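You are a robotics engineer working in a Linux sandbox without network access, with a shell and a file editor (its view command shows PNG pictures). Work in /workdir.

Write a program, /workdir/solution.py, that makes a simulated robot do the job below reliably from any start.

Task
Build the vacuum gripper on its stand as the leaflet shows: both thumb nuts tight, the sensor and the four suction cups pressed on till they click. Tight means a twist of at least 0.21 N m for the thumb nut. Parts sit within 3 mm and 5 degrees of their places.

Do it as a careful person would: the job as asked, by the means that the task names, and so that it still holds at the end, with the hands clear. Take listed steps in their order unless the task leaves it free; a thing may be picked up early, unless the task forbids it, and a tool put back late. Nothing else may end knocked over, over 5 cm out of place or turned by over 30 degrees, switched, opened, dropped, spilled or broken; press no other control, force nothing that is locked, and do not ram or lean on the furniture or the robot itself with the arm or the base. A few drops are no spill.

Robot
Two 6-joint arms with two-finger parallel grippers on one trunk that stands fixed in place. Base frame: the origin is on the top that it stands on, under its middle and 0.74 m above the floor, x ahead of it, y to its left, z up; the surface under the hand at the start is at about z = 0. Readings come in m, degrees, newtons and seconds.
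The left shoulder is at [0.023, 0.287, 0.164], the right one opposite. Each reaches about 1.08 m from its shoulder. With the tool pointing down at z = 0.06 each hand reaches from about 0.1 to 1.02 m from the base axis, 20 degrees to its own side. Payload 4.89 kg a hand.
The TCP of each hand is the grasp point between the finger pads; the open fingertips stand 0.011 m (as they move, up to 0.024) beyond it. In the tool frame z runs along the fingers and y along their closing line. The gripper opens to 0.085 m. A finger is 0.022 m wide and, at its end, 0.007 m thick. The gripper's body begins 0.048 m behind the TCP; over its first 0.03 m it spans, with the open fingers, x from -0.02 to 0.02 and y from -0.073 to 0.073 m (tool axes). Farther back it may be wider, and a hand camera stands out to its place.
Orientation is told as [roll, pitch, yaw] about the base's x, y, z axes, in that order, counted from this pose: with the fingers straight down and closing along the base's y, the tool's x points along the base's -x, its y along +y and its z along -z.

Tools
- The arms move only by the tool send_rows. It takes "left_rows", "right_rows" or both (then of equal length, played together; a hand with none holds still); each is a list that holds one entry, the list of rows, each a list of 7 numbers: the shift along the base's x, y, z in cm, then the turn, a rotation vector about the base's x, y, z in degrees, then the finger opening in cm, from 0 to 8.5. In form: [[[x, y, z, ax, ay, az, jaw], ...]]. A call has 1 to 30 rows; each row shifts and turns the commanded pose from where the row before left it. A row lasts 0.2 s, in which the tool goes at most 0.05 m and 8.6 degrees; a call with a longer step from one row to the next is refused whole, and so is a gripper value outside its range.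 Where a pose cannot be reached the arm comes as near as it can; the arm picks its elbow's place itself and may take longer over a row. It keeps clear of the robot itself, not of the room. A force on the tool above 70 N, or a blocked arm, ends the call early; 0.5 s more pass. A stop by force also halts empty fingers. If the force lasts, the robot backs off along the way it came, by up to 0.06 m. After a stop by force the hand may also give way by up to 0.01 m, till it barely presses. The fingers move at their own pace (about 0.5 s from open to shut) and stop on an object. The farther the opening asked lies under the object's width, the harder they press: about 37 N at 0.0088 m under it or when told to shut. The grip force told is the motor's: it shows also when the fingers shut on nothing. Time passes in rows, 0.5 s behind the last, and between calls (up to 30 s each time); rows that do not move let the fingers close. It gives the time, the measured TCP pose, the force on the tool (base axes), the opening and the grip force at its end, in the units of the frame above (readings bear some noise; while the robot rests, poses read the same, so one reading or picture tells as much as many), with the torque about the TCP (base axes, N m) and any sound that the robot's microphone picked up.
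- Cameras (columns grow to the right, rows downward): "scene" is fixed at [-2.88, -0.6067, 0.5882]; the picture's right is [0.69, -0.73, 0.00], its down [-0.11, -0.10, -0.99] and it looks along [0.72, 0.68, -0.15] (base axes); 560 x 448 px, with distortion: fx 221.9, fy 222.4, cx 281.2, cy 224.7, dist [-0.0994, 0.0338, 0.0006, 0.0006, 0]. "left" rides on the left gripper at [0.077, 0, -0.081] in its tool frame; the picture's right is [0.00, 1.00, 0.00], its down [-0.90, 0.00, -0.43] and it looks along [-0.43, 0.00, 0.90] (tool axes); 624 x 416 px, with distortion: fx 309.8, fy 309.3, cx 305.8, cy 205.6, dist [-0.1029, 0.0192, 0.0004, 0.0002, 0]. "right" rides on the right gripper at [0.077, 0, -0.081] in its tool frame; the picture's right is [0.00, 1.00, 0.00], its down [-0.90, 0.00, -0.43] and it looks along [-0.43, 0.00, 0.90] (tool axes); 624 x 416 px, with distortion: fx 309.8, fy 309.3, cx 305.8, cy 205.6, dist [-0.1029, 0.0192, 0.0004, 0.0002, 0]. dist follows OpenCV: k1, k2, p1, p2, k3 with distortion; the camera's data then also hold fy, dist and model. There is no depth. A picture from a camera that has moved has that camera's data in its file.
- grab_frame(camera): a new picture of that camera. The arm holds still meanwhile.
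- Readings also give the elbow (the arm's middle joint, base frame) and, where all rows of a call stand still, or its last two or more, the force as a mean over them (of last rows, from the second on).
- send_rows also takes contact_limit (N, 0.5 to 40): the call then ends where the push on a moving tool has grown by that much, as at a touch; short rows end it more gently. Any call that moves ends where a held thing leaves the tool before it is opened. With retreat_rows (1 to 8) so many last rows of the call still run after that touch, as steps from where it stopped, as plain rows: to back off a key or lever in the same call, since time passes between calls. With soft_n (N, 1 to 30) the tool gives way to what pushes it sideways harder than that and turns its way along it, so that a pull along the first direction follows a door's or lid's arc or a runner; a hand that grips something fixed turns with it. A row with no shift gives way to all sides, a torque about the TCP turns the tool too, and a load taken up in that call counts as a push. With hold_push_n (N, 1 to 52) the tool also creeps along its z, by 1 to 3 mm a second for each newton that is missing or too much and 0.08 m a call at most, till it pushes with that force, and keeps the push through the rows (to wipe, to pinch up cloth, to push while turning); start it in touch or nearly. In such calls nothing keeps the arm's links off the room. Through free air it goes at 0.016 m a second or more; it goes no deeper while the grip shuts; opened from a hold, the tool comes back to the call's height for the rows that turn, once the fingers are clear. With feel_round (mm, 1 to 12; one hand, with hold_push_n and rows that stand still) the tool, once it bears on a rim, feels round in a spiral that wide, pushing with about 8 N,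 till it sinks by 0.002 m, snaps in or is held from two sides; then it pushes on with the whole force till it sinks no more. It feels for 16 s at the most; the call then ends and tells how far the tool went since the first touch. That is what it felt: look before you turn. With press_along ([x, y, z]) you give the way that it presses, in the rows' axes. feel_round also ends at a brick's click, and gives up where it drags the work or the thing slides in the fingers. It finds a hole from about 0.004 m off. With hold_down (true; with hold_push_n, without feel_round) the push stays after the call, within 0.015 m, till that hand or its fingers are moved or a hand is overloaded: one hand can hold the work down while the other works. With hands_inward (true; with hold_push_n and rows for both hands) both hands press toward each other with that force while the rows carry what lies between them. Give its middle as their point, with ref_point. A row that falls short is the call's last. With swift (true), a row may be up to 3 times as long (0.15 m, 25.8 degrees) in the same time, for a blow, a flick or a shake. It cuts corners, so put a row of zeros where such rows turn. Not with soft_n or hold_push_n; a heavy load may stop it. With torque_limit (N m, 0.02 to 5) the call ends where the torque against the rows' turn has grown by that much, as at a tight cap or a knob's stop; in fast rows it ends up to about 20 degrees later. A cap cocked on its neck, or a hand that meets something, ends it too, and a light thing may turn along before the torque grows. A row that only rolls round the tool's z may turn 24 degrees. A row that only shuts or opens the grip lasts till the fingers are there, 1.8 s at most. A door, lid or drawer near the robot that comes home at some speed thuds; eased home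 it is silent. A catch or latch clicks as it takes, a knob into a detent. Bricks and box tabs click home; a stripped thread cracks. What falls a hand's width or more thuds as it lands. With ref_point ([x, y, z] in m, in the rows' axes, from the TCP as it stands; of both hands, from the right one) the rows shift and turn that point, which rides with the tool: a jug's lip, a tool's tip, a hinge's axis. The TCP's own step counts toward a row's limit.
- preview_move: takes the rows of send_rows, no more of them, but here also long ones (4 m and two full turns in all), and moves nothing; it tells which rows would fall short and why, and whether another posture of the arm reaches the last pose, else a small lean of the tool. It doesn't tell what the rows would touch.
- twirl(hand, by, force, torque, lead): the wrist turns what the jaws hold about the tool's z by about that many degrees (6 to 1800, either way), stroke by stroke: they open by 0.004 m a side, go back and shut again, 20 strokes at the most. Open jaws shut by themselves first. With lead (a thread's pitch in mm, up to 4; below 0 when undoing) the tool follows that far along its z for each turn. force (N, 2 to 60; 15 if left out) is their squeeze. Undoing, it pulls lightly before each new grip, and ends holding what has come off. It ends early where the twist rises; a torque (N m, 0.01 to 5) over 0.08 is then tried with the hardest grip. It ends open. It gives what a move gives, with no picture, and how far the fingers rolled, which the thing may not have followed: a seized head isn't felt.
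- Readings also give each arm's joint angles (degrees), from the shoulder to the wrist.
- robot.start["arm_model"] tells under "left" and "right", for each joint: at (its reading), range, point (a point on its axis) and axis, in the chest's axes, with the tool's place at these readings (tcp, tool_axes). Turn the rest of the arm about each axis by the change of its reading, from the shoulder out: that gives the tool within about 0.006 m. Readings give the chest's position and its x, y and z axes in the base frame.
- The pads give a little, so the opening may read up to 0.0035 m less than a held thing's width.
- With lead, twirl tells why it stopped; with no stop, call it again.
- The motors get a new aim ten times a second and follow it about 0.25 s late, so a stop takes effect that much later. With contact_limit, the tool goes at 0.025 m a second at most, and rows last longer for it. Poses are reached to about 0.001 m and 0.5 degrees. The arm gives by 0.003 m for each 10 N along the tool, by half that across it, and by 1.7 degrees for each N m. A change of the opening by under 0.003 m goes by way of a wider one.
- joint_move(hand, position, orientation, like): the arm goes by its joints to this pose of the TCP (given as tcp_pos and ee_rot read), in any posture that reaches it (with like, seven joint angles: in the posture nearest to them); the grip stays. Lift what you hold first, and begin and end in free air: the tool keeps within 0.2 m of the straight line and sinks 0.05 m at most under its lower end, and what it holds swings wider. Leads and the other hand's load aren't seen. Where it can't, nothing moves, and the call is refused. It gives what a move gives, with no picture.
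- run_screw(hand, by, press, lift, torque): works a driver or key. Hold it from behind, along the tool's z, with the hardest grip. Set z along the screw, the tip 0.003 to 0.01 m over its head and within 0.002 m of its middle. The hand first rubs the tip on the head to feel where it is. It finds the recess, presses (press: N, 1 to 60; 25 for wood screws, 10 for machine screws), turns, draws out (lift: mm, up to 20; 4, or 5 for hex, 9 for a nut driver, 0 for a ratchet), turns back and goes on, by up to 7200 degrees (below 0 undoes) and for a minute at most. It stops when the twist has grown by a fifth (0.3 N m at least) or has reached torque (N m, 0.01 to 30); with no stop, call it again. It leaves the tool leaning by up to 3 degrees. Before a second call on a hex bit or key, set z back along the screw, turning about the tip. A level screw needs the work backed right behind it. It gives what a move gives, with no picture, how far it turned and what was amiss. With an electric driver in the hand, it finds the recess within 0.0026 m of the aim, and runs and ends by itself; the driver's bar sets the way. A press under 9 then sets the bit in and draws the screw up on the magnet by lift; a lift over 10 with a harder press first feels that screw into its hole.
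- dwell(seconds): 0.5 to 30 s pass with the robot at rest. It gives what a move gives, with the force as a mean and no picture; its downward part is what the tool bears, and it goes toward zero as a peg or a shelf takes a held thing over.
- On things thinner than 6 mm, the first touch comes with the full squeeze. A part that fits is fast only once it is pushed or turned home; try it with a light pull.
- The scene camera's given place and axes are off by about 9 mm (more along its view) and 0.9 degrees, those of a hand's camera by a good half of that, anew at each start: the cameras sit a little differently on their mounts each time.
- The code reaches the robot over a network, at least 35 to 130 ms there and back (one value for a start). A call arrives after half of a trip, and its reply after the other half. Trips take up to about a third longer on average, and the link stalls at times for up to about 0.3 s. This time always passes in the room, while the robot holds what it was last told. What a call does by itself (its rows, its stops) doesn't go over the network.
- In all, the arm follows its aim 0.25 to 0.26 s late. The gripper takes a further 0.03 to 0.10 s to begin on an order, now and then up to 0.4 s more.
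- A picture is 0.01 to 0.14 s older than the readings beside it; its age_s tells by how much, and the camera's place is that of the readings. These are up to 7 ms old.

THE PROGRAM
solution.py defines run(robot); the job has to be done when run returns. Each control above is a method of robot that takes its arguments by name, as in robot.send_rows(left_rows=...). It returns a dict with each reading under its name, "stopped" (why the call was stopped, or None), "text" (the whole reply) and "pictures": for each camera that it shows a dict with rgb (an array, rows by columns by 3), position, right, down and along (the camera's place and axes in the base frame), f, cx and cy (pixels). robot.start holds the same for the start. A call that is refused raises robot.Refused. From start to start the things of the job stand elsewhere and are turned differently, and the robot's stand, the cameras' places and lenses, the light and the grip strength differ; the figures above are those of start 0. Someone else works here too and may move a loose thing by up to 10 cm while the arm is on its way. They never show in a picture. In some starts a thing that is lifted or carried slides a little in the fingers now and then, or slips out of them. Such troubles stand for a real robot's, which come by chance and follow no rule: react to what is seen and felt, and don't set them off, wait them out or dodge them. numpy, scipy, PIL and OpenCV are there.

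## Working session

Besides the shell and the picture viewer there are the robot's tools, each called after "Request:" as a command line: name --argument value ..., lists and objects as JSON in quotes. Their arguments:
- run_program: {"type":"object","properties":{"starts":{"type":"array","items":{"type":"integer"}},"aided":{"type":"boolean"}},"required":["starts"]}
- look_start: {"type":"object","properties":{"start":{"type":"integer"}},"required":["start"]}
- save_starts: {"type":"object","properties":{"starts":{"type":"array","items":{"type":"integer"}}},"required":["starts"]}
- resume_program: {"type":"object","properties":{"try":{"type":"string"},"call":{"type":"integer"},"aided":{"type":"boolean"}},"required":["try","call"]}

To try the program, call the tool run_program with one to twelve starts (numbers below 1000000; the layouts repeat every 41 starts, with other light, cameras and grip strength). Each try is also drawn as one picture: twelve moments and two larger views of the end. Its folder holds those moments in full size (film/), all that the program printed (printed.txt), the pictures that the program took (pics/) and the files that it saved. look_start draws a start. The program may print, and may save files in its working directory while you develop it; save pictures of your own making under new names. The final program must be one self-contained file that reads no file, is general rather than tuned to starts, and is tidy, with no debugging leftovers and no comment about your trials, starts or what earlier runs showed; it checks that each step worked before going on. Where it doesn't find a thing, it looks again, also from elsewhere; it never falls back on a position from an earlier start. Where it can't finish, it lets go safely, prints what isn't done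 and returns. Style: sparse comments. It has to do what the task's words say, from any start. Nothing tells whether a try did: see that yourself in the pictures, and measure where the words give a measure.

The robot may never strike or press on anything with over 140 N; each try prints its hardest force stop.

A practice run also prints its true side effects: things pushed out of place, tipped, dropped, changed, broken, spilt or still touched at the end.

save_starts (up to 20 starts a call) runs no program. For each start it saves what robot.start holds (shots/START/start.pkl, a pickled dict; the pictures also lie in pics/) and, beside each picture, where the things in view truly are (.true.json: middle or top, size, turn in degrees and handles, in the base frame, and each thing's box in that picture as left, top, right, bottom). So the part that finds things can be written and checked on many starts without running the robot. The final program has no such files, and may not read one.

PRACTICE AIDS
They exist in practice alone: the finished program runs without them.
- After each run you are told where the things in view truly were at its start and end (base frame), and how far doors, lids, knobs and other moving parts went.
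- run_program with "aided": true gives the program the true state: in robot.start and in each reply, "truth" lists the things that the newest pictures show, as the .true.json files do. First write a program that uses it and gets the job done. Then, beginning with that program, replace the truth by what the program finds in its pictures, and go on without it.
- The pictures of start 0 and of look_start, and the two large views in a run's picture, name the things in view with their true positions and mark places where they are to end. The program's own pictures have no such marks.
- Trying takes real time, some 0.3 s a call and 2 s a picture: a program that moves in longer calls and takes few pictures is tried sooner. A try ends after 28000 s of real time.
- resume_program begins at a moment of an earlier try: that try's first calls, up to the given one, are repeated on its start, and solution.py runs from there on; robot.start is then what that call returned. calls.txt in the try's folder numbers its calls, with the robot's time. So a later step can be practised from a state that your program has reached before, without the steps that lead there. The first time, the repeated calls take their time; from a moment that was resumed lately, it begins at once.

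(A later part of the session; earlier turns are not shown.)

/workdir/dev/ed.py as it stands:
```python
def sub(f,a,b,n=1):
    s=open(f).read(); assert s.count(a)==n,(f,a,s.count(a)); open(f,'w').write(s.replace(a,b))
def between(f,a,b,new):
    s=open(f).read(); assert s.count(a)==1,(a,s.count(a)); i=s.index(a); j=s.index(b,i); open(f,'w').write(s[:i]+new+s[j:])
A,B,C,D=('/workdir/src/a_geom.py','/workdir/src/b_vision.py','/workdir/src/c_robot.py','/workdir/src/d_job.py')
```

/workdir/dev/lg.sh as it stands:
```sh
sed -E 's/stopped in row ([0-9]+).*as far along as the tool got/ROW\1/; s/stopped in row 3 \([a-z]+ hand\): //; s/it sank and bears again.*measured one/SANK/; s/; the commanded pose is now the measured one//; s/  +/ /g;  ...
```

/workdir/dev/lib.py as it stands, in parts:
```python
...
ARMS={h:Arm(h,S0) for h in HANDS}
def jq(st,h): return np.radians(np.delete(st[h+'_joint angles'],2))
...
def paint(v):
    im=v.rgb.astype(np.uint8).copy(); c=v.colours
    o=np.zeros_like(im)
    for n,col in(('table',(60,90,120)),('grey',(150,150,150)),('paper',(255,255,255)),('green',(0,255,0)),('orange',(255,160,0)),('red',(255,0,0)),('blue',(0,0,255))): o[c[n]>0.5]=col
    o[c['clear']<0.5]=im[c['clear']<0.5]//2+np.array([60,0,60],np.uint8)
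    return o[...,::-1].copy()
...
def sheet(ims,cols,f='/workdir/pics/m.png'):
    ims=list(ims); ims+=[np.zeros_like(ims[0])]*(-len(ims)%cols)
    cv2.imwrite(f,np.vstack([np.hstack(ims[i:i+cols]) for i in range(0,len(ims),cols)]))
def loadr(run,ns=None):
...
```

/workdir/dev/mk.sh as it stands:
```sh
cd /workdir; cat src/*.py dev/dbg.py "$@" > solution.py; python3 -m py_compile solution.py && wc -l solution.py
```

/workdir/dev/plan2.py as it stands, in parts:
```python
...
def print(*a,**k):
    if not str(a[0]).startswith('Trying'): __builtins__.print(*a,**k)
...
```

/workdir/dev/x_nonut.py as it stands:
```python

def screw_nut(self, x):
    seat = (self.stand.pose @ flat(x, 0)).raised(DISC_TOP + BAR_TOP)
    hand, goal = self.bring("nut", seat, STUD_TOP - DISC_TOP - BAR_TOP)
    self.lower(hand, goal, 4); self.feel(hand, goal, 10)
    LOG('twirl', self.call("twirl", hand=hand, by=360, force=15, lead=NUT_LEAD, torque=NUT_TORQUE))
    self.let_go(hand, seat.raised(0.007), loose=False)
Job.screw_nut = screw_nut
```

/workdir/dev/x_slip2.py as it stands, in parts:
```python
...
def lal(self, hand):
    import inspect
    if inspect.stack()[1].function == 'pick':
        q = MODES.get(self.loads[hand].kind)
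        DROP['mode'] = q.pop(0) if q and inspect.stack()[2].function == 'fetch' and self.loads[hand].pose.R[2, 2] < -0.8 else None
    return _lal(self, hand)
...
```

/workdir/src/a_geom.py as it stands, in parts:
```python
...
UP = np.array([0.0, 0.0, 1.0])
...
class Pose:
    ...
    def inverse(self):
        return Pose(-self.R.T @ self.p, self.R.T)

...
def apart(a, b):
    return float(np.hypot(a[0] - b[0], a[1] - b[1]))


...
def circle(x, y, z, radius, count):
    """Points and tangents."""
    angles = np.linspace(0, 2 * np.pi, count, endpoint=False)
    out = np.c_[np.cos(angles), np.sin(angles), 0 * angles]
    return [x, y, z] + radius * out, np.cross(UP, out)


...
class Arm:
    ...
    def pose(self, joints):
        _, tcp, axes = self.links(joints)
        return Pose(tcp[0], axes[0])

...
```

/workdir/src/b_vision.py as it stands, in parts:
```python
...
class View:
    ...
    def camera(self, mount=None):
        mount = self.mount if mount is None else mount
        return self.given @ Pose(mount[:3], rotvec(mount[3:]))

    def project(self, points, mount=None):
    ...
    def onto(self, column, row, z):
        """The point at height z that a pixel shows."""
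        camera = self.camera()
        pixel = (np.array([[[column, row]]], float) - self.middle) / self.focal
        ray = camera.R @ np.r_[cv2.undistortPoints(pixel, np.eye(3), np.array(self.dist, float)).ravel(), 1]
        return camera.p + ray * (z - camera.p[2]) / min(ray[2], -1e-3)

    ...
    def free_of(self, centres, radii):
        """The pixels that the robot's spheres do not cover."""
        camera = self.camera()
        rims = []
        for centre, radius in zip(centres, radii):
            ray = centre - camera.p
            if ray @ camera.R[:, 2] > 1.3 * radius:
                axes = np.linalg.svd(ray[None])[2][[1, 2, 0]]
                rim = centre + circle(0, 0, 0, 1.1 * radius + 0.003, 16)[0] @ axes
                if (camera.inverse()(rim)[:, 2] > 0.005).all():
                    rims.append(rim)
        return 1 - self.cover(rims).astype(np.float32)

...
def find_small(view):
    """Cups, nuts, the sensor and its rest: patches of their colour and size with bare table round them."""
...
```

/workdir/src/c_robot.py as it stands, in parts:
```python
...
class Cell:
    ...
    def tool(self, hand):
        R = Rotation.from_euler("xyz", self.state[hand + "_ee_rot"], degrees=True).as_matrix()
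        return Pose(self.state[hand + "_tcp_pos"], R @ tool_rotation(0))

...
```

```bash
cd /workdir; for s in 12 17; do echo == $s; W=170 sh dev/lg.sh runs/029_start$s/log.txt | grep -v "  over\|grip \|picked"; done
```

```text
== 12
[0] STEP finding the stand and the parts 0.0 []
[62] STEP the frame 108.6 [('f', 12, 21), ('c', 16, -15), ('c', 30, -19), ('c', 40, -23), ('s', 5, -29), ('n', 4, -19), ('n', 11, -22), ('c', 22, -37), ('n', 47, -30)]
[71] ! None stopped in row 6 (left hand): the held thing left the tool
[71] TROUBLE the cup slipped out of the fingers
[89] examine cup [0.1615 -0.1477 0.021 ] 4 [0.1638 -0.15 0.021 ] 0 0 29 0.97 True
[89] truth [([0.305, -0.191, 0.021], 0, -91.0), ([0.164, -0.15, 0.021], 0, -15.0)]
[102] put cup 0 0 [0.36 -0.342 0. ] -3.3 ROW24
[127] over [0.5 0.3 -0.1 0. 0.2 -0.2] [0.4, 1.4, -5.4] ROW2 ['']
[129] STEP thumb nut 1 245.3 [('c', 30, -19), ('c', 40, -23), ('s', 5, -28), ('n', 4, -19), ('n', 11, -22), ('c', 22, -37), ('c', 36, -34)]
[141] ! None stopped in row 7 (left hand): the held thing left the tool
[141] TROUBLE the nut slipped out of the fingers
[160] examine nut [0.111 -0.2175 0.0095] 4 [0.1103 -0.2182 0.0148] 90 9 9 0.8 True
[160] flat [0.1122 -0.2175 0.0095] 0 0.92
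[160] truth [([0.044, -0.187, 0.01], 0, -22.0), ([0.112, -0.217, 0.01], 0, -148.0)]
[177] over [0.2 0.1 7.5 -0. 0. 0.1] [0.0, 1.6, 0.5] ROW6 ['']
[178] over [0.3 0.5 7.2 -0.8 0.3 0.1] [0.7, -1.3, 0.6] SANK ['']
[179] twirl None 1040.0 0.0446
[179] over [0.1 -0.5 3.9 -0.5 -0.5 -139.9] [0.5, 0.3, 0.7] None ['']
[180] twirl None 900.0 0.0446
[180] over [0.4 -0.7 0.6 -0.2 -0.4 -140.1] [0.5, 0.1, 0.7] None ['']
[181] twirl the twist at the wrist rose to the torque asked for 292.0 0.0446
[181] over [0.2 -0.5 0.2 0.2 0.5 33.8] [-0.2, -0.1, 0.1] the twist at the wrist rose to the torque asked for ['']
[183] STEP thumb nut 2 506.1 [('c', 30, -19), ('c', 40, -23), ('s', 5, -28), ('n', 4, -19), ('c', 22, -37), ('c', 36, -34)]
[198] over [0.3 0.5 8. -0. -0.1 -0. ] [0.9, -0.3, 0.1] ROW6 ['']
[199] over [0.5 0.8 7.7 -0.4 0.6 0.6] [-0.4, -1.0, -0.5] SANK ['']
[200] twirl None 1000.0 0.0442
[200] over [-0.2 -1. 5. -0.2 -0.5 -99.6] [-0.7, -0.6, 0.0] None ['']
[201] twirl None 1080.0 0.0442
[201] over [-0.7 -1.2 0.4 0.2 -0.7 -100.2] [-0.2, -0.5, 0.3] None ['']
[202] twirl the twist at the wrist rose to the torque asked for 86.0 0.0442
[202] over [-0.5 -1.4 -0.5 0.9 -0.7 35.7] [0.6, 0.0, 0.5] the twist at the wrist rose to the torque asked for ['']
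[204] STEP the sensor 685.6 [('c', 30, -19), ('c', 40, -23), ('s', 5, -29), ('c', 22, -37), ('c', 36, -34)]
[210] frame [0.0003 0.0004 0. 0. 0. -0.001 ] 0.748046875
[225] put sensor 0 45 [0.36 -0.438 0. ] -0.1 ROW23
[245] ! snap ROW19
[245] over [0.4 0.6 0.3 0.1 0. -0.2] [0.3, 0.2, -0.5] ROW19 ['snap']
[247] STEP suction cup 1 781.2 [('c', 30, -19), ('c', 40, -23), ('c', 22, -37), ('c', 36, -34)]
[263] over [0. -0.7 10.1 0.1 0.2 -0.1] [0.4, -0.8, 0.9] ROW8 ['']
[264] ! snap SANK
[264] over [-0.9 -0. -0.5 -0.1 -0. 0.3] [-0.2, 1.0, -0.6] SANK ['snap']
[266] STEP suction cup 2 811.6 [('c', 30, -19), ('c', 22, -37), ('c', 36, -34)]
[283] ! snap ROW18
[283] over [-0.3 0. -0.1 -0.1 -0. -0.2] [-0.3, 0.3, 0.7] ROW18 ['snap']
[285] STEP suction cup 3 841.1 [('c', 22, -37), ('c', 36, -34)]
[299] ! snap ROW19
[299] over [0.2 0.3 0.1 -0.1 -0.3 -0.2] [-0.1, -0.5, 0.3] ROW19 ['snap']
[301] STEP suction cup 4 870.0 [('c', 22, -37)]
[323] over [-0.1 0.5 8.5 0. -0.4 0. ] [-0.9, 1.0, 0.4] ROW11 ['']
[324] ! snap SANK
[324] over [0.5 0.6 -0.6 -0.1 -0.3 0. ] [0.3, 0.4, 0.9] SANK ['snap']
[326] STEP the last look 923.5 []
[329] final [('frame', 0.5, 0.81), ('nut', 0.3, 0.96), ('nut', 0.4, 0.97), ('sensor', 0.4, 0.89), ('cup', 0.7, 0.86), ('cup', 0.6, 0.83), ('cup', 1.0, 0.96), ('cup', 0.9,
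== 17
[0] STEP finding the stand and the parts 0.0 []
[62] STEP the frame 108.5 [('f', 32, 53), ('s', 10, 11), ('n', 30, -2), ('c', 15, -25), ('c', 16, -8), ('c', 24, -26), ('n', 20, -16), ('c', 36, -35)]
[75] put nut 0 0 [0.296 -0.086 0. ] 0.2 ROW23
[96] over [0.6 0.3 0.1 0.1 -0.3 -0.5] [-0.4, -1.3, -4.4] ROW30 ['']
[98] STEP thumb nut 1 183.4 [('s', 10, 11), ('c', 15, -25), ('c', 16, -8), ('c', 24, -26), ('n', 20, -16), ('c', 36, -35), ('n', 30, -9)]
[115] over [0.1 -0.2 7.8 -0.2 -0.2 -0.1] [-0.4, -0.2, -0.3] ROW6 ['']
[116] over [0.2 -0.5 7.6 0.6 0.3 -0.5] [-0.2, 0.7, 0.7] SANK ['']
[117] twirl None 1090.0 0.0447
[117] over [-0.1 0.1 3.7 -1. -3. 168.7] [-0.5, -0.2, -0.7] None ['']
[118] twirl None 1080.0 0.0439
[118] over [0.2 0.6 -1. -1.1 -2. 168.9] [-0.3, 0.1, -0.8] None ['']
[119] twirl the twist at the wrist rose to the torque asked for 1.0 0.0446
[119] over [0.2 0.7 -1.1 -0.3 -0.4 -23.1] [1.3, 0.7, -0.6] the twist at the wrist rose to the torque asked for ['']
[121] STEP thumb nut 2 371.0 [('s', 10, 11), ('c', 15, -25), ('c', 16, -8), ('c', 24, -26), ('n', 20, -16), ('c', 36, -35)]
[140] over [0. -0.5 7.6 0. 0.1 0. ] [0.4, 0.1, 0.2] ROW6 ['']
[141] over [0. -0.8 7.3 0.7 0.2 -0.4] [-1.0, -0.5, 0.7] SANK ['']
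[142] twirl None 1070.0 0.0444
[142] over [0.1 1.4 3.3 0.5 0.4 -169.9] [-0.5, 0.0, 0.1] None ['']
[143] twirl None 900.0 0.0444
[143] over [0.3 1.6 0.1 -0.7 0.1 -170.2] [-0.2, 0.1, 1.5] None ['']
[144] twirl the twist at the wrist rose to the torque asked for 208.0 0.0444
[144] over [0.5 1.2 -0.7 -1.2 0.1 31.9] [0.3, -0.3, -0.1] the twist at the wrist rose to the torque asked for ['']
[146] STEP the sensor 559.0 [('s', 10, 11), ('c', 15, -25), ('c', 16, -7), ('c', 24, -26), ('c', 36, -35)]
[153] frame [0.0003 -0.0003 0. 0. 0. -0.005 ] 0.728515625
[170] over [-0.2 -0.6 9.8 0. 0. -0.2] [-0.6, 0.6, 1.3] ROW9 ['']
[171] ! snap SANK
[171] over [0. 0.5 0. 0. 0. -0.2] [0.0, 0.4, 0.4] SANK ['snap']
[173] STEP suction cup 1 612.2 [('c', 15, -25), ('c', 16, -7), ('c', 24, -26), ('c', 36, -35)]
[183] ! thud stopped in row 6 (left hand): the held thing left the tool
[183] TROUBLE the cup slipped out of the fingers
[189] truth []
[205] examine cup [0.1272 -0.0995 0.018 ] 4 [0.1279 -0.0978 0.0205] 180 50 50 0.99 True
[205] truth [([0.155, -0.245, 0.021], 0, -154.0), ([0.128, -0.097, 0.021], 180, 124.0)]
[219] ! snap ROW19
[219] over [-0.4 0. 0.3 -0.1 0.1 -0.2] [0.9, 0.4, 1.3] ROW19 ['snap']
[221] STEP suction cup 2 691.1 [('c', 15, -25), ('c', 24, -26), ('c', 13, -10)]
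[233] ! None stopped in row 6 (left hand): the held thing left the tool
[233] TROUBLE the cup slipped out of the fingers
[252] examine cup [0.1555 -0.2441 0.021 ] 4 [0.1198 -0.2458 0.0207] 84 -178 -178 0.98 True
[252] truth [([0.239, -0.257, 0.021], 0, 5.0), ([0.121, -0.246, 0.022], 86, -97.0), ([0.128, -0.097, 0.021], 180, 124.0)]
[266] over [-1. -0. 11. -0. -0.2 0.2] [0.8, -0.3, 0.0] ROW8 ['']
[267] ! snap SANK
[267] over [1.1 0.1 -0. -0.3 0.2 0.1] [0.9, 1.0, 1.6] SANK ['snap']
[269] STEP suction cup 3 773.5 [('c', 13, -10), ('c', 14, -25)]
[278] ! None stopped in row 7 (left hand): the held thing left the tool
[278] TROUBLE the cup slipped out of the fingers
[296] examine cup [0.1741 -0.162 0.021 ] 4 [0.1484 -0.123 0.0205] 180 -29 -29 0.99 True
[296] truth [([0.193, -0.005, 0.089], 0, -10.0), ([0.121, -0.246, 0.022], 86, -97.0), ([0.149, -0.123, 0.021], 180, 117.0), ([0.297, -0.006, 0.089], 0, 113.0)]
[309] put cup 90 6 [0.232 -0.182 0. ] 0.2 ROW22
[320] examine cup [0.232 -0.182 0.0228] 3 [0.2393 -0.1753 0.02 ] 64 -171 -171 0.99 True
[320] truth [([0.193, -0.005, 0.089], 0, -10.0), ([0.24, -0.175, 0.02], 65, -145.0), ([0.149, -0.123, 0.021], 180, 117.0), ([0.297, -0.006, 0.089], 0, 113.0)]
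[333] put cup 0 44 [0.296 -0.246 0. ] 0.2 ROW23
[356] ! snap ROW19
[356] over [0.1 -0.7 -0.1 -0.4 -0.6 -0.1] [-0.4, -1.1, 1.1] ROW19 ['snap']
[358] STEP suction cup 4 926.0 [('c', 15, -12)]
[374] put cup 90 61 [0.232 -0.15 0. ] -0.6 ROW24
[390] examine cup [0.232 -0.15 0.0227] 4 [0.2187 -0.1467 0.02 ] 64 23 23 0.99 True
[390] truth [([0.193, -0.005, 0.089], 0, -10.0), ([0.219, -0.147, 0.021], 64, 90.0)]
[406] put cup 0 44 [0.232 -0.118 0. ] -0.9 ROW24
[428] ! snap ROW18
[428] over [0.6 0.7 -0.1 0.4 0.5 -0.2] [1.4, 1.8, -2.6] ROW18 ['snap']
[430] STEP the last look 1085.0 []
[433] final [('frame', 0.7, 0.73), ('nut', 0.3, 1.0), ('nut', 0.7, 1.0), ('sensor', 0.3, 0.76), ('cup', 0.3, 0.9), ('cup', 0.8, 0.96), ('cup', 0.6, 0.87), ('cup', 0.7, 0.
```

View /workdir/runs/029_start12/film.png

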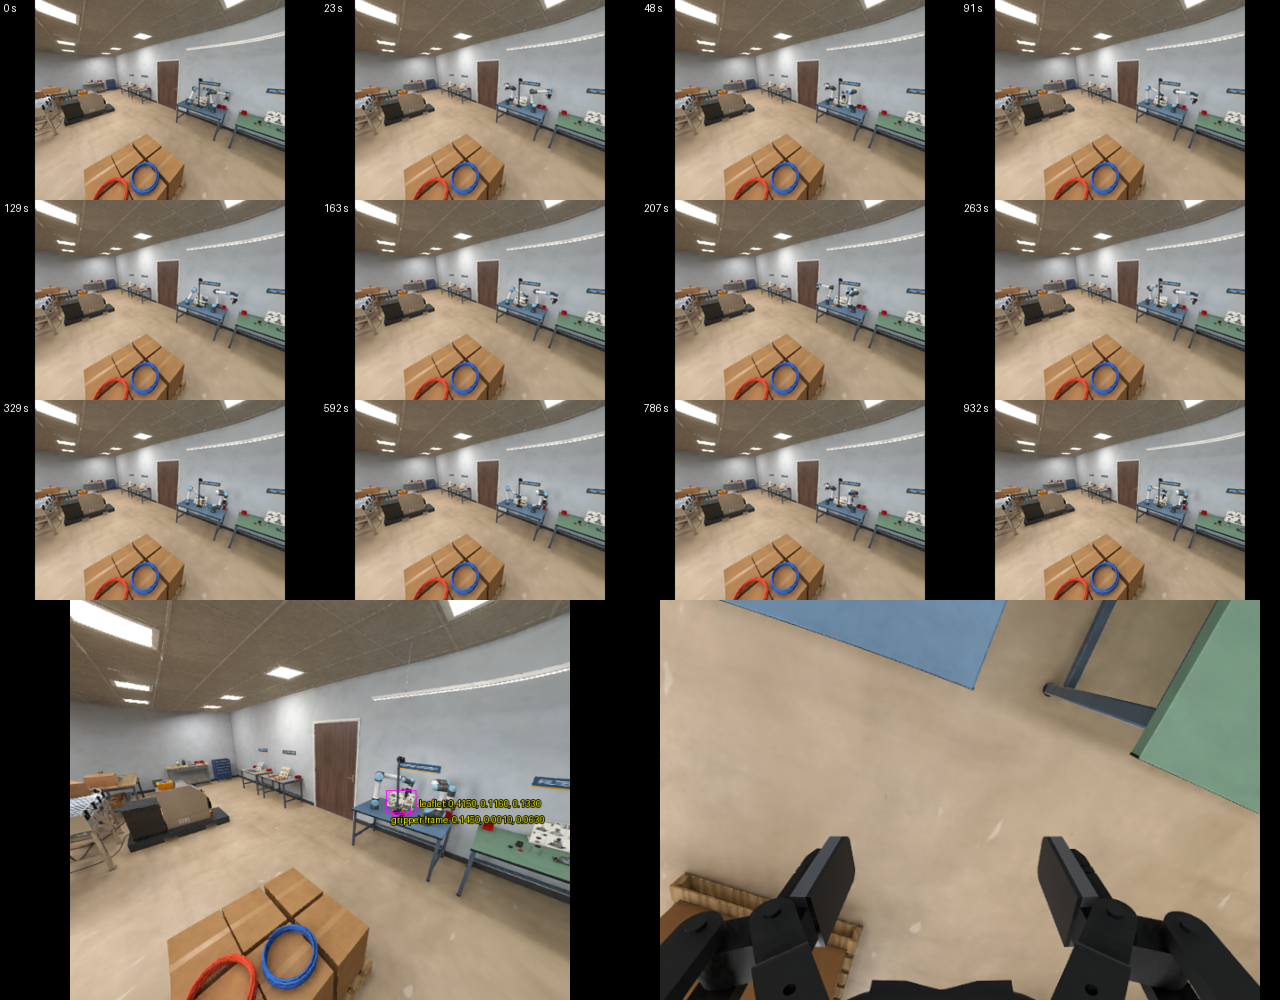

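```bash
cd /workdir; cp solution.py bak/solution_029.py; cp -r src bak/src_029; sh dev/mk.sh dev/x_slip2.py dev/x_nonut.py
```

```text
1834 solution.py
```

Request:
run_program --starts '[9,10,11,12]' --aided true

```text
start 9: the program ran to its end; ended at 207 s after 109 calls; force stops 0; side effects: none; picture: runs/030_start9/film.png
truly, at the start (base frame, m): gripper frame middle [0.394, 0.414, 0.017], turned -18.0 degrees; thumb nut middle [0.344, -0.261, 0.01], turned 173.0 degrees; thumb nut middle [0.209, -0.298, 0.01], turned -99.0 degrees; carton sensor middle [0.465, -0.047, 0.019], turned 163.0 degrees; suction cup middle [0.454, 0.203, 0.021], turned 155.0 degrees; suction cup middle [0.207, -0.16, 0.021], turned -121.0 degrees; suction cup middle [0.481, 0.1, 0.021], turned -138.0 degrees; suction cup middle [0.345, -0.018, 0.021], turned 116.0 degrees; sensor rest middle [0.4, -0.11, 0.007], turned -90.0 degrees; leaflet middle [0.656, 0.153, 0.133], turned -88.0 degrees
truly, at the end (base frame, m): gripper frame middle [0.295, 0.15, 0.063], turned -90.0 degrees; thumb nut middle [0.295, 0.1, 0.078], turned -103.0 degrees; thumb nut middle [0.209, -0.298, 0.01], turned -99.0 degrees; carton sensor middle [0.465, -0.047, 0.019], turned 163.0 degrees; suction cup middle [0.454, 0.203, 0.021], turned 155.0 degrees; suction cup middle [0.207, -0.16, 0.021], turned -121.0 degrees; suction cup middle [0.481, 0.1, 0.021], turned -138.0 degrees; suction cup middle [0.345, -0.018, 0.021], turned 116.0 degrees; sensor rest middle [0.4, -0.11, 0.007], turned -90.0 degrees; leaflet middle [0.656, 0.153, 0.133], turned -88.0 degrees
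The vacuum gripper is built.

start 10: the program ran to its end; ended at 312 s after 165 calls; force stops 0; side effects: none; picture: runs/030_start10/film.png
truly, at the start (base frame, m): gripper frame middle [0.267, 0.095, 0.017], turned -144.0 degrees; thumb nut middle [0.31, -0.474, 0.01], turned 125.0 degrees; carton sensor middle [0.39, -0.297, 0.019], turned 89.0 degrees; suction cup middle [0.246, -0.698, 0.021], turned -96.0 degrees; suction cup middle [0.358, -0.378, 0.021], turned -143.0 degrees; suction cup middle [0.503, -0.528, 0.021], turned -43.0 degrees; suction cup middle [0.389, -0.092, 0.021], turned 26.0 degrees; sensor rest middle [0.4, -0.46, 0.007], turned -90.0 degrees; leaflet middle [0.613, -0.229, 0.133], turned -88.0 degrees; parts bin middle [0.675, -0.66, 0.038], turned -92.0 degrees
truly, at the end (base frame, m): gripper frame middle [0.294, -0.199, 0.063], turned -90.0 degrees; thumb nut middle [0.31, -0.474, 0.01], turned 125.0 degrees; thumb nut middle [0.295, -0.25, 0.078], turned 45.0 degrees; carton sensor middle [0.424, -0.245, 0.019], turned 94.0 degrees; suction cup middle [0.246, -0.698, 0.021], turned -96.0 degrees; suction cup middle [0.358, -0.378, 0.021], turned -143.0 degrees; suction cup middle [0.503, -0.528, 0.021], turned -43.0 degrees; suction cup middle [0.423, -0.149, 0.021], turned 14.0 degrees; sensor rest middle [0.4, -0.46, 0.007], turned -90.0 degrees; leaflet middle [0.613, -0.229, 0.133], turned -88.0 degrees
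Trying again: the nut does not lie as it did.
The vacuum gripper is built.

start 11: the program ran to its end; ended at 236 s after 128 calls; force stops 0; side effects: none; picture: runs/030_start11/film.png
truly, at the start (base frame, m): gripper frame middle [0.369, 0.339, 0.017], turned -130.0 degrees; suction cup middle [0.42, 0.073, 0.021], turned 70.0 degrees; parts bin middle [0.675, -0.36, 0.038], turned -92.0 degrees; leaflet middle [0.639, 0.046, 0.133], turned -93.0 degrees; sensor rest middle [0.4, -0.16, 0.007], turned -90.0 degrees; parts bin middle [0.675, -0.5, 0.038], turned -87.0 degrees
truly, at the end (base frame, m): gripper frame middle [0.295, 0.101, 0.063], turned 90.0 degrees; thumb nut middle [0.295, 0.05, 0.078], turned 166.0 degrees; thumb nut middle [0.294, -0.195, 0.01], turned -85.0 degrees; carton sensor middle [0.019, -0.126, 0.019], turned 83.0 degrees; suction cup middle [0.191, 0.128, 0.021], turned 31.0 degrees; suction cup middle [0.42, 0.073, 0.021], turned 70.0 degrees; suction cup middle [0.161, 0.049, 0.021], turned -169.0 degrees; leaflet middle [0.639, 0.046, 0.133], turned -93.0 degrees
The vacuum gripper is built.

start 12: the program ran to its end; ended at 353 s after 176 calls; force stops 0; side effects: none; picture: runs/030_start12/film.png
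truly, at the start (base frame, m): gripper frame middle [0.123, 0.212, 0.017], turned -179.0 degrees; suction cup middle [0.305, -0.191, 0.021], turned -91.0 degrees; suction cup middle [0.401, -0.227, 0.021], turned -106.0 degrees; parts bin middle [0.525, -0.6, 0.038], turned -87.0 degrees; leaflet middle [0.415, 0.116, 0.133], turned -90.0 degrees; parts bin middle [0.525, -0.46, 0.038], turned -92.0 degrees; sensor rest middle [0.25, -0.26, 0.007], turned -90.0 degrees
truly, at the end (base frame, m): gripper frame middle [0.145, 0.0, 0.063], turned -90.0 degrees; thumb nut middle [0.044, -0.187, 0.01], turned -22.0 degrees; thumb nut middle [0.145, -0.05, 0.078], turned 151.0 degrees; suction cup middle [0.223, -0.371, 0.021], turned -96.0 degrees; suction cup middle [0.181, -0.201, 0.021], turned 0.0 degrees; sensor rest middle [0.25, -0.26, 0.007], turned -90.0 degrees; leaflet middle [0.415, 0.116, 0.133], turned -90.0 degrees
Trying again: the cup slipped out of the fingers.
Trying again: the nut does not lie as it did.
The vacuum gripper is built.
```

```bash
cd /workdir; for s in 10 12; do echo == $s; W=170 sh dev/lg.sh runs/030_start$s/log.txt | grep -v "  over\|grip \|picked"; done; python3 - <<'EOF'
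exec(open('/workdir/dev/ed.py').read())
sub('/workdir/dev/x_slip2.py',"inspect.stack()[1].function == 'pick'","inspect.stack()[1].function == 'grip'")
sub('/workdir/dev/x_slip2.py',"inspect.stack()[2].function == 'fetch'","inspect.stack()[3].function == 'fetch'")
EOF
```

```text
== 10
[0] STEP finding the stand and the parts 0.0 []
[62] STEP the frame 96.7 [('f', 27, 9), ('s', 39, -30), ('n', 11, -21), ('c', 36, -38), ('c', 39, -9), ('c', 50, -53), ('n', 31, -47), ('c', 24, -70)]
[78] put sensor 0 0 [0.424 -0.246 0. ] 0.2 ROW23
[93] put cup 0 0 [0.424 -0.15 0. ] 0.1 ROW23
[110] over [-0.8 1. 2.1 -0.1 -0.3 -0. ] [1.0, -0.5, -5.9] ROW28 ['']
[112] STEP thumb nut 1 191.1 [('n', 11, -21), ('c', 36, -38), ('c', 50, -53), ('n', 31, -48), ('c', 24, -70), ('s', 43, -25), ('c', 42, -15)]
[118] measure nut [0.1066 -0.2104 0. ] [0.103 -0.2127 0. ] 0.0 False
[118] TROUBLE the nut does not lie as it did
[137] examine nut [0.1066 -0.2104 0.0095] 4 [0.0586 -0.1434 0.0148] 90 -81 -81 0.07 False
[137] flat [0.0839 -0.1488 0.0095] 180 0.13
[137] truth [([0.06, -0.147, 0.01], 0, 16.0)]
[155] over [0. -1.2 7.7 0.2 0.1 0.1] [-3.2, 1.1, 2.2] ROW6 ['']
[156] over [-0.2 -1.4 7.4 0.6 -0.2 0.2] [1.0, 0.3, 0.4] SANK ['']
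[157] twirl None
== 12
[0] STEP finding the stand and the parts 0.0 []
[62] STEP the frame 106.1 [('f', 12, 21), ('c', 16, -15), ('c', 30, -19), ('c', 40, -23), ('s', 5, -29), ('n', 4, -19), ('n', 11, -22), ('c', 22, -37), ('n', 47, -31)]
[72] ! thud stopped in row 8 (left hand): the held thing left the tool
[72] TROUBLE the cup slipped out of the fingers
[87] examine cup [0.2989 -0.2342 0.021 ] 3 [0.3066 -0.1919 0.0207] 84 123 123 -0.04 False
[87] truth [([0.305, -0.191, 0.021], 0, -91.0), ([0.401, -0.227, 0.021], 0, -106.0), ([0.223, -0.371, 0.021], 0, -96.0), ([0.181, -0.201, 0.021], 0, 0.0)]
[100] examine cup [0.1712 -0.2051 0.018 ] 4 [0.1816 -0.2015 0.021 ] 0 0 34 0.98 True
[100] truth [([0.305, -0.191, 0.021], 0, -91.0), ([0.223, -0.371, 0.021], 0, -96.0), ([0.181, -0.201, 0.021], 0, 0.0)]
[123] over [-0.3 -0. 0. 0.1 -0. -0.4] [1.0, -0.1, -6.0] ROW30 ['']
[125] STEP thumb nut 1 229.3 [('c', 30, -19), ('c', 40, -23), ('s', 5, -28), ('n', 4, -19), ('n', 11, -22), ('c', 22, -37), ('n', 47, -31), ('c', 18, -20)]
[127] measure nut [0.4723 -0.3059 0. ] [0.4583 -0.3199 0. ] 0.0 False
[127] TROUBLE the nut does not lie as it did
[147] examine nut [0.4723 -0.3059 0.0095] 4 [0.4843 -0.3139 0.0148] 90 180 180 -0.6 False
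[147] flat [0.4122 -0.2545 0.0095] 0 0.23
[147] truth []
[166] over [-0.1 -0. 7.8 -0.1 -0.1 -0.1] [-0.3, -0.3, 0.7] ROW8 ['']
[167] over [0.2 -0.3 7.3 0.1 0.4 -0.1] [0.1, -0.4, -0.2] SANK ['']
[168] twirl None
```

```bash
cd /workdir; cat > /tmp/v.py <<'EOF'
exec(open('/workdir/dev/lib.py').read())
vs=loadr('030_start12',range(0,62))
ims=[]
for v in vs:
    for s in find_small(v):
        if s.kind=='nut' and apart(s.pose.p,[0.47,-0.31])<0.04:
            print(v.n,s.pose.p,s.score); im=v.rgb[...,::-1].astype(np.uint8).copy(); p=v.project(s.pose.p+0.014*UP); cv2.circle(im,tuple(p.astype(int).tolist()),22,(255,0,255),1); ims+=[im,paint(v)]
sheet(ims[:4],2)
EOF
python3 /tmp/v.py
```

```text
22 [ 0.4716 -0.3176  0.    ] 0.7403035013260126
```

View /workdir/pics/m.png

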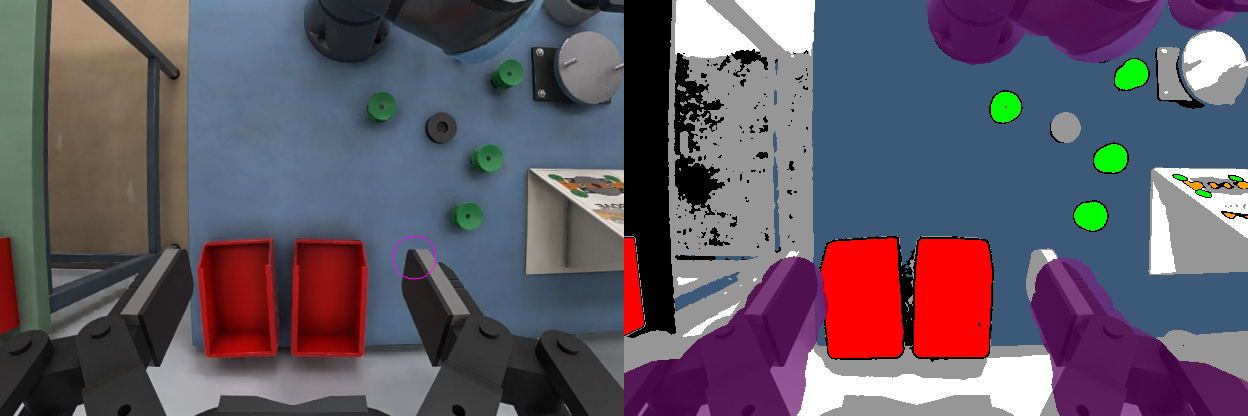

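```bash
cd /workdir; grep calibrated runs/030_start*/log.txt | cut -c1-170; cat > /tmp/v.py <<'EOF'
exec(open('/workdir/dev/lib.py').read())
for run in ('030_start12','030_start9'):
  E=[]
  for v in loadr(run,range(0,140)):
    E.append(v.tool.inverse()(ARMS[v.hand].pose(jq(v.state,v.hand)).p)*1e3)
  E=np.array(E); print(E.mean(0).round(1),abs(E).max(0).round(1))
EOF
python3 /tmp/v.py
```

```text
runs/030_start10/log.txt:[40] calibrated right 6 [ 0.2949 -0.2003  0.    ] 89.97210830789402 0.8773363388748003 [-0.0038  0.0013 -0.006  -0.0029 -0.005  -0.0012]
runs/030_start10/log.txt:[62] calibrated left 6 [ 0.2949 -0.1999  0.    ] 90.0320467893499 0.8820048729550991 [-0.0053 -0.0024  0.0025  0.001   0.0052 -0.0042]
runs/030_start11/log.txt:[41] calibrated right 6 [0.295  0.1011 0.    ] 89.8686451245003 0.924946815167063 [ 0.003  -0.0022 -0.0037 -0.0006  0.0059 -0.0051]
runs/030_start11/log.txt:[62] calibrated left 6 [0.2951 0.1006 0.    ] 89.99319964374989 0.8848818897637796 [ 0.0059  0.0018  0.0113 -0.0011 -0.0037  0.0043]
runs/030_start12/log.txt:[41] calibrated right 6 [0.1447 0.0003 0.    ] 89.88518260104262 0.930952380952381 [ 0.0018  0.0071 -0.0055  0.0119  0.0115  0.0011]
runs/030_start12/log.txt:[62] calibrated left 6 [0.1451 0.     0.    ] 90.03825607228714 0.9029819106840022 [-0.0004  0.0002  0.0058  0.      0.0009  0.0134]
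runs/030_start9/log.txt:[41] calibrated right 6 [0.2948 0.1503 0.    ] 89.8728951426998 0.8710553622657633 [0.0041 0.0019 0.0011 0.0033 0.0064 0.0013]
runs/030_start9/log.txt:[62] calibrated left 6 [0.2949 0.1505 0.    ] 89.95153363184083 0.8536073015259803 [ 0.0018  0.0028  0.0049  0.0025 -0.0047 -0.0019]
[ 0.   0.  -0.1] [0.8 0.6 1.1]
[-0.1  0.  -0.2] [0.6 0.5 0.6]
```

```bash
cd /workdir; python3 - <<'EOF'
exec(open('/workdir/dev/ed.py').read())
sub(B,'''        camera = self.camera()
        rims = []
''','''        camera, rims = self.camera(), []
        margin = 0.003 if self.mount.any() else 0.009
''')
sub(B,'1.1 * radius + 0.003','1.1 * radius + margin')
EOF
sh dev/mk.sh dev/x_slip2.py dev/x_nonut.py
```

```text
1834 solution.py
```

Request:
run_program --starts '[9,10,11,12]' --aided true

```text
start 9: the program ran to its end; ended at 971 s after 463 calls; force stops 0; side effects: none; picture: runs/031_start9/film.png
truly, at the start (base frame, m): gripper frame middle [0.394, 0.414, 0.017], turned -18.0 degrees; thumb nut middle [0.344, -0.261, 0.01], turned 173.0 degrees; thumb nut middle [0.209, -0.298, 0.01], turned -99.0 degrees; carton sensor middle [0.465, -0.047, 0.019], turned 163.0 degrees; suction cup middle [0.454, 0.203, 0.021], turned 155.0 degrees; suction cup middle [0.207, -0.16, 0.021], turned -121.0 degrees; suction cup middle [0.481, 0.1, 0.021], turned -138.0 degrees; suction cup middle [0.345, -0.018, 0.021], turned 116.0 degrees; sensor rest middle [0.4, -0.11, 0.007], turned -90.0 degrees; leaflet middle [0.656, 0.153, 0.133], turned -88.0 degrees
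truly, at the end (base frame, m): gripper frame middle [0.296, 0.149, 0.063], turned -90.0 degrees; thumb nut middle [0.264, -0.054, 0.015], turned 45.0 degrees; thumb nut middle [0.295, 0.1, 0.078], turned -106.0 degrees; carton sensor middle [0.465, -0.047, 0.019], turned 163.0 degrees; suction cup middle [0.466, 0.199, 0.021], turned 154.0 degrees; suction cup middle [0.481, 0.1, 0.021], turned -138.0 degrees; suction cup middle [0.345, -0.018, 0.021], turned 116.0 degrees; leaflet middle [0.656, 0.153, 0.133], turned -88.0 degrees
Trying again: the frame slipped out of the fingers.
Trying again: the frame slipped out of the fingers.
Trying again: the nut slipped out of the fingers.
Trying again: the nut does not lie as it did.
Trying again: the nut slipped out of the fingers.
The vacuum gripper is built.

start 10: the program ran to its end; ended at 1152 s after 608 calls; force stops 0; side effects: none; picture: runs/031_start10/film.png
truly, at the start (base frame, m): gripper frame middle [0.267, 0.095, 0.017], turned -144.0 degrees; thumb nut middle [0.31, -0.474, 0.01], turned 125.0 degrees; carton sensor middle [0.39, -0.297, 0.019], turned 89.0 degrees; suction cup middle [0.246, -0.698, 0.021], turned -96.0 degrees; suction cup middle [0.358, -0.378, 0.021], turned -143.0 degrees; suction cup middle [0.503, -0.528, 0.021], turned -43.0 degrees; suction cup middle [0.389, -0.092, 0.021], turned 26.0 degrees; sensor rest middle [0.4, -0.46, 0.007], turned -90.0 degrees; leaflet middle [0.613, -0.229, 0.133], turned -88.0 degrees; parts bin middle [0.675, -0.66, 0.038], turned -92.0 degrees
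truly, at the end (base frame, m): gripper frame middle [0.295, -0.199, 0.063], turned -90.0 degrees; thumb nut middle [0.295, -0.25, 0.078], turned -108.0 degrees; thumb nut middle [0.502, -0.36, 0.015], turned 134.0 degrees; carton sensor middle [0.476, -0.165, 0.013], turned 109.0 degrees; suction cup middle [0.246, -0.698, 0.021], turned -96.0 degrees; suction cup middle [0.358, -0.378, 0.021], turned -143.0 degrees; suction cup middle [0.503, -0.528, 0.021], turned -43.0 degrees; suction cup middle [0.429, -0.146, 0.021], turned 31.0 degrees; sensor rest middle [0.4, -0.46, 0.007], turned -90.0 degrees; leaflet middle [0.613, -0.229, 0.133], turned -88.0 degrees
Trying again: the frame slipped out of the fingers.
Trying again: the frame slipped out of the fingers.
Trying again: the frame slipped out of the fingers.
Trying again: the frame slipped out of the fingers.
Trying again: the nut slipped out of the fingers.
Trying again: the nut slipped out of the fingers.
The vacuum gripper is built.

start 11: the program ran to its end; ended at 1505 s after 824 calls; force stops 0; side effects: none; picture: runs/031_start11/film.png
truly, at the start (base frame, m): gripper frame middle [0.369, 0.339, 0.017], turned -130.0 degrees; suction cup middle [0.42, 0.073, 0.021], turned 70.0 degrees; parts bin middle [0.675, -0.36, 0.038], turned -92.0 degrees; leaflet middle [0.639, 0.046, 0.133], turned -93.0 degrees; sensor rest middle [0.4, -0.16, 0.007], turned -90.0 degrees; parts bin middle [0.675, -0.5, 0.038], turned -87.0 degrees
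truly, at the end (base frame, m): gripper frame middle [0.367, 0.154, 0.022], turned 99.0 degrees; suction cup middle [0.42, 0.094, 0.021], turned 67.0 degrees; leaflet middle [0.639, 0.046, 0.133], turned -93.0 degrees
Trying again: the frame slipped out of the fingers.
Trying again: the frame slipped out of the fingers.
Trying again: the frame slipped out of the fingers.
Trying again: the frame cannot be gripped as it is needed.
Trying again: the frame cannot be gripped as it is needed.
Trying again: the frame cannot be gripped as it is needed.
Trying again: the frame cannot be gripped as it is needed.
Trying again: the frame cannot be gripped as it is needed.
Trying again: the frame cannot be gripped as it is needed.
Stopped: the frame cannot be gripped as it is needed. Not done: the frame, thumb nut 1.

start 12: the program ran to its end; ended at 599 s after 310 calls; force stops 0; side effects: none; picture: runs/031_start12/film.png
truly, at the start (base frame, m): gripper frame middle [0.123, 0.212, 0.017], turned -179.0 degrees; suction cup middle [0.305, -0.191, 0.021], turned -91.0 degrees; suction cup middle [0.401, -0.227, 0.021], turned -106.0 degrees; parts bin middle [0.525, -0.6, 0.038], turned -87.0 degrees; leaflet middle [0.415, 0.116, 0.133], turned -90.0 degrees; parts bin middle [0.525, -0.46, 0.038], turned -92.0 degrees; sensor rest middle [0.25, -0.26, 0.007], turned -90.0 degrees
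truly, at the end (base frame, m): gripper frame middle [0.145, -0.001, 0.063], turned -90.0 degrees; thumb nut middle [0.145, -0.05, 0.078], turned -31.0 degrees; sensor rest middle [0.25, -0.26, 0.007], turned -90.0 degrees; leaflet middle [0.415, 0.116, 0.133], turned -90.0 degrees; parts bin middle [0.525, -0.6, 0.038], turned -87.0 degrees; parts bin middle [0.525, -0.46, 0.038], turned -92.0 degrees
Trying again: the frame slipped out of the fingers.
Trying again: the frame slipped out of the fingers.
Trying again: the frame slipped out of the fingers.
Trying again: the frame slipped out of the fingers.
Trying again: the fingers did not close on the nut.
Trying again: the nut slipped out of the fingers.
The vacuum gripper is built.
```

```bash
cd /workdir; for s in 11; do echo == $s; W=170 sh dev/lg.sh runs/031_start$s/log.txt | grep -v "  over\|grip " | head -70; done
```

```text
== 11
[0] STEP finding the stand and the parts 0.0 []
[62] STEP the frame 103.1 [('f', 37, 34), ('c', 16, 5), ('c', 19, 13), ('c', 42, 7), ('n', 20, -3), ('c', 20, -29), ('s', 2, -12), ('n', 29, -19)]
[69] picked nut left 0.0289 0.029 0
[75] put nut 0 0 [0.2 -0.086 0. ] 0.1 ROW24
[84] picked frame left 0.034 0.034 0
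[86] DROP frame [0.3676 0.3385 0.1152]
[87] TROUBLE the frame slipped out of the fingers
[105] examine frame [0.3676 0.3385 0.017 ] 4 [0.3683 0.3384 0.017 ] 0 0 50 0.86 True
[105] truth [([0.368, 0.338, 0.017], 0, -130.0)]
[112] picked frame left 0.034 0.034 0
[115] ! thud None
[115] DROP frame [0.3508 0.1954 0.1621]
[116] TROUBLE the frame slipped out of the fingers
[134] examine frame [0.3508 0.1954 0.017 ] 4 [0.3546 0.2141 0.017 ] 0 0 -25 0.86 True
[134] truth [([0.355, 0.214, 0.017], 0, 155.0)]
[141] picked frame left 0.0339 0.034 20
[144] DROP frame [0.3086 0.0772 0.1594]
[145] TROUBLE the frame slipped out of the fingers
[163] examine frame [0.3086 0.0772 0.052 ] 4 [0.3829 0.115 0.0214] 2 79 87 0.83 True
[163] truth [([0.383, 0.115, 0.022], 2, 87.0)]
[163] push frame [0.3829 0.115 0.0214] [0.0155 0.058 0. ] 0
[179] examine frame [0.3911 0.1472 0.0209] 3 [0.3796 0.1477 0.0211] 2 87 91 0.78 True
[179] truth [([0.38, 0.147, 0.022], 2, 91.0)]
[179] push frame [0.3796 0.1477 0.0211] [0. 0.06 0. ] 62
[200] examine frame [0.379 0.1613 0.0246] 4 [0.3667 0.1548 0.0212] 2 104 99 0.76 True
[200] truth [([0.367, 0.154, 0.022], 2, 99.0)]
[200] push frame [0.3667 0.1548 0.0212] [0.0241 -0.0065 0. ] 0
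[218] examine frame [0.3854 0.1494 0.0202] 4 [0.3667 0.1547 0.0212] 2 97 99 0.75 True
[218] truth [([0.367, 0.154, 0.022], 2, 99.0)]
[218] push frame [0.3667 0.1547 0.0212] [0.0241 -0.0065 0. ] 0
[236] examine frame [0.3861 0.1495 0.0208] 4 [0.3666 0.1547 0.021 ] 2 96 99 0.76 True
[236] truth [([0.367, 0.154, 0.022], 2, 99.0)]
[236] push frame [0.3666 0.1547 0.021 ] [0.0241 -0.0065 0. ] 0
[254] examine frame [0.3856 0.1499 0.0215] 4 [0.3667 0.1548 0.0211] 2 94 99 0.76 True
[254] truth [([0.367, 0.154, 0.022], 2, 99.0)]
[254] TROUBLE the frame cannot be gripped as it is needed
[260] push frame [0.3667 0.1548 0.0211] [0.0241 -0.0065 0. ] 0
[278] examine frame [0.386 0.1496 0.019 ] 4 [0.3667 0.1548 0.0213] 2 101 99 0.75 True
[278] truth [([0.367, 0.154, 0.022], 2, 99.0)]
[278] push frame [0.3667 0.1548 0.0213] [0.0241 -0.0065 0. ] 0
[296] examine frame [0.3864 0.1507 0.0201] 4 [0.3666 0.1546 0.0212] 2 97 99 0.76 True
[296] truth [([0.367, 0.154, 0.022], 2, 99.0)]
[296] push frame [0.3666 0.1546 0.0212] [0.0241 -0.0065 0. ] 0
[314] examine frame [0.3858 0.1494 0.0206] 4 [0.3665 0.1547 0.0211] 2 98 99 0.76 True
[314] truth [([0.367, 0.154, 0.022], 2, 99.0)]
[314] push frame [0.3665 0.1547 0.0211] [0.0241 -0.0065 0. ] 0
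[332] examine frame [0.3854 0.1498 0.0211] 4 [0.3666 0.1546 0.0211] 2 98 99 0.76 True
[332] truth [([0.367, 0.154, 0.022], 2, 99.0)]
[332] push frame [0.3666 0.1546 0.0211] [0.0241 -0.0065 0. ] 0
[350] examine frame [0.3856 0.1491 0.0216] 4 [0.3666 0.1547 0.021 ] 2 97 99 0.75 True
[350] truth [([0.367, 0.154, 0.022], 2, 99.0)]
[350] TROUBLE the frame cannot be gripped as it is needed
[356] push frame [0.3666 0.1547 0.021 ] [0.0241 -0.0065 0. ] 0
[375] examine frame [0.3857 0.1498 0.0228] 4 [0.3669 0.1547 0.021 ] 2 94 99 0.75 True
[375] truth [([0.367, 0.154, 0.022], 2, 99.0)]
[375] push frame [0.3669 0.1547 0.021 ] [0.0241 -0.0065 0. ] 0
[393] examine frame [0.3869 0.1491 0.0201] 4 [0.3666 0.1548 0.0212] 2 99 99 0.76 True
[393] truth [([0.367, 0.154, 0.022], 2, 99.0)]
[393] push frame [0.3666 0.1548 0.0212] [0.0241 -0.0065 0. ] 0
[411] examine frame [0.3864 0.1508 0.0218] 3 [0.3671 0.1552 0.0208] 2 92 99 0.77 True
[411] truth [([0.367, 0.154, 0.022], 2, 99.0)]
[411] push frame [0.3671 0.1552 0.0208] [0.0241 -0.0065 0. ] 0
[426] examine frame [0.3866 0.1498 0.0204] 3 [0.3669 0.1552 0.0209] 2 96 99 0.77 True
[426] truth [([0.367, 0.154, 0.022], 2, 99.0)]
[426] push frame [0.3669 0.1552 0.0209] [0.0241 -0.0065 0. ] 0
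[441] examine frame [0.3858 0.1506 0.022 ] 3 [0.3668 0.1552 0.0211] 2 94 99 0.77 True
[441] truth [([0.367, 0.154, 0.022], 2, 99.0)]
[441] TROUBLE the frame cannot be gripped as it is needed
[447] push frame [0.3668 0.1552 0.0211] [0.0241 -0.0065 0. ] 0
[462] examine frame [0.3868 0.149 0.0208] 3 [0.3667 0.1554 0.0212] 2 98 99 0.77 True
```

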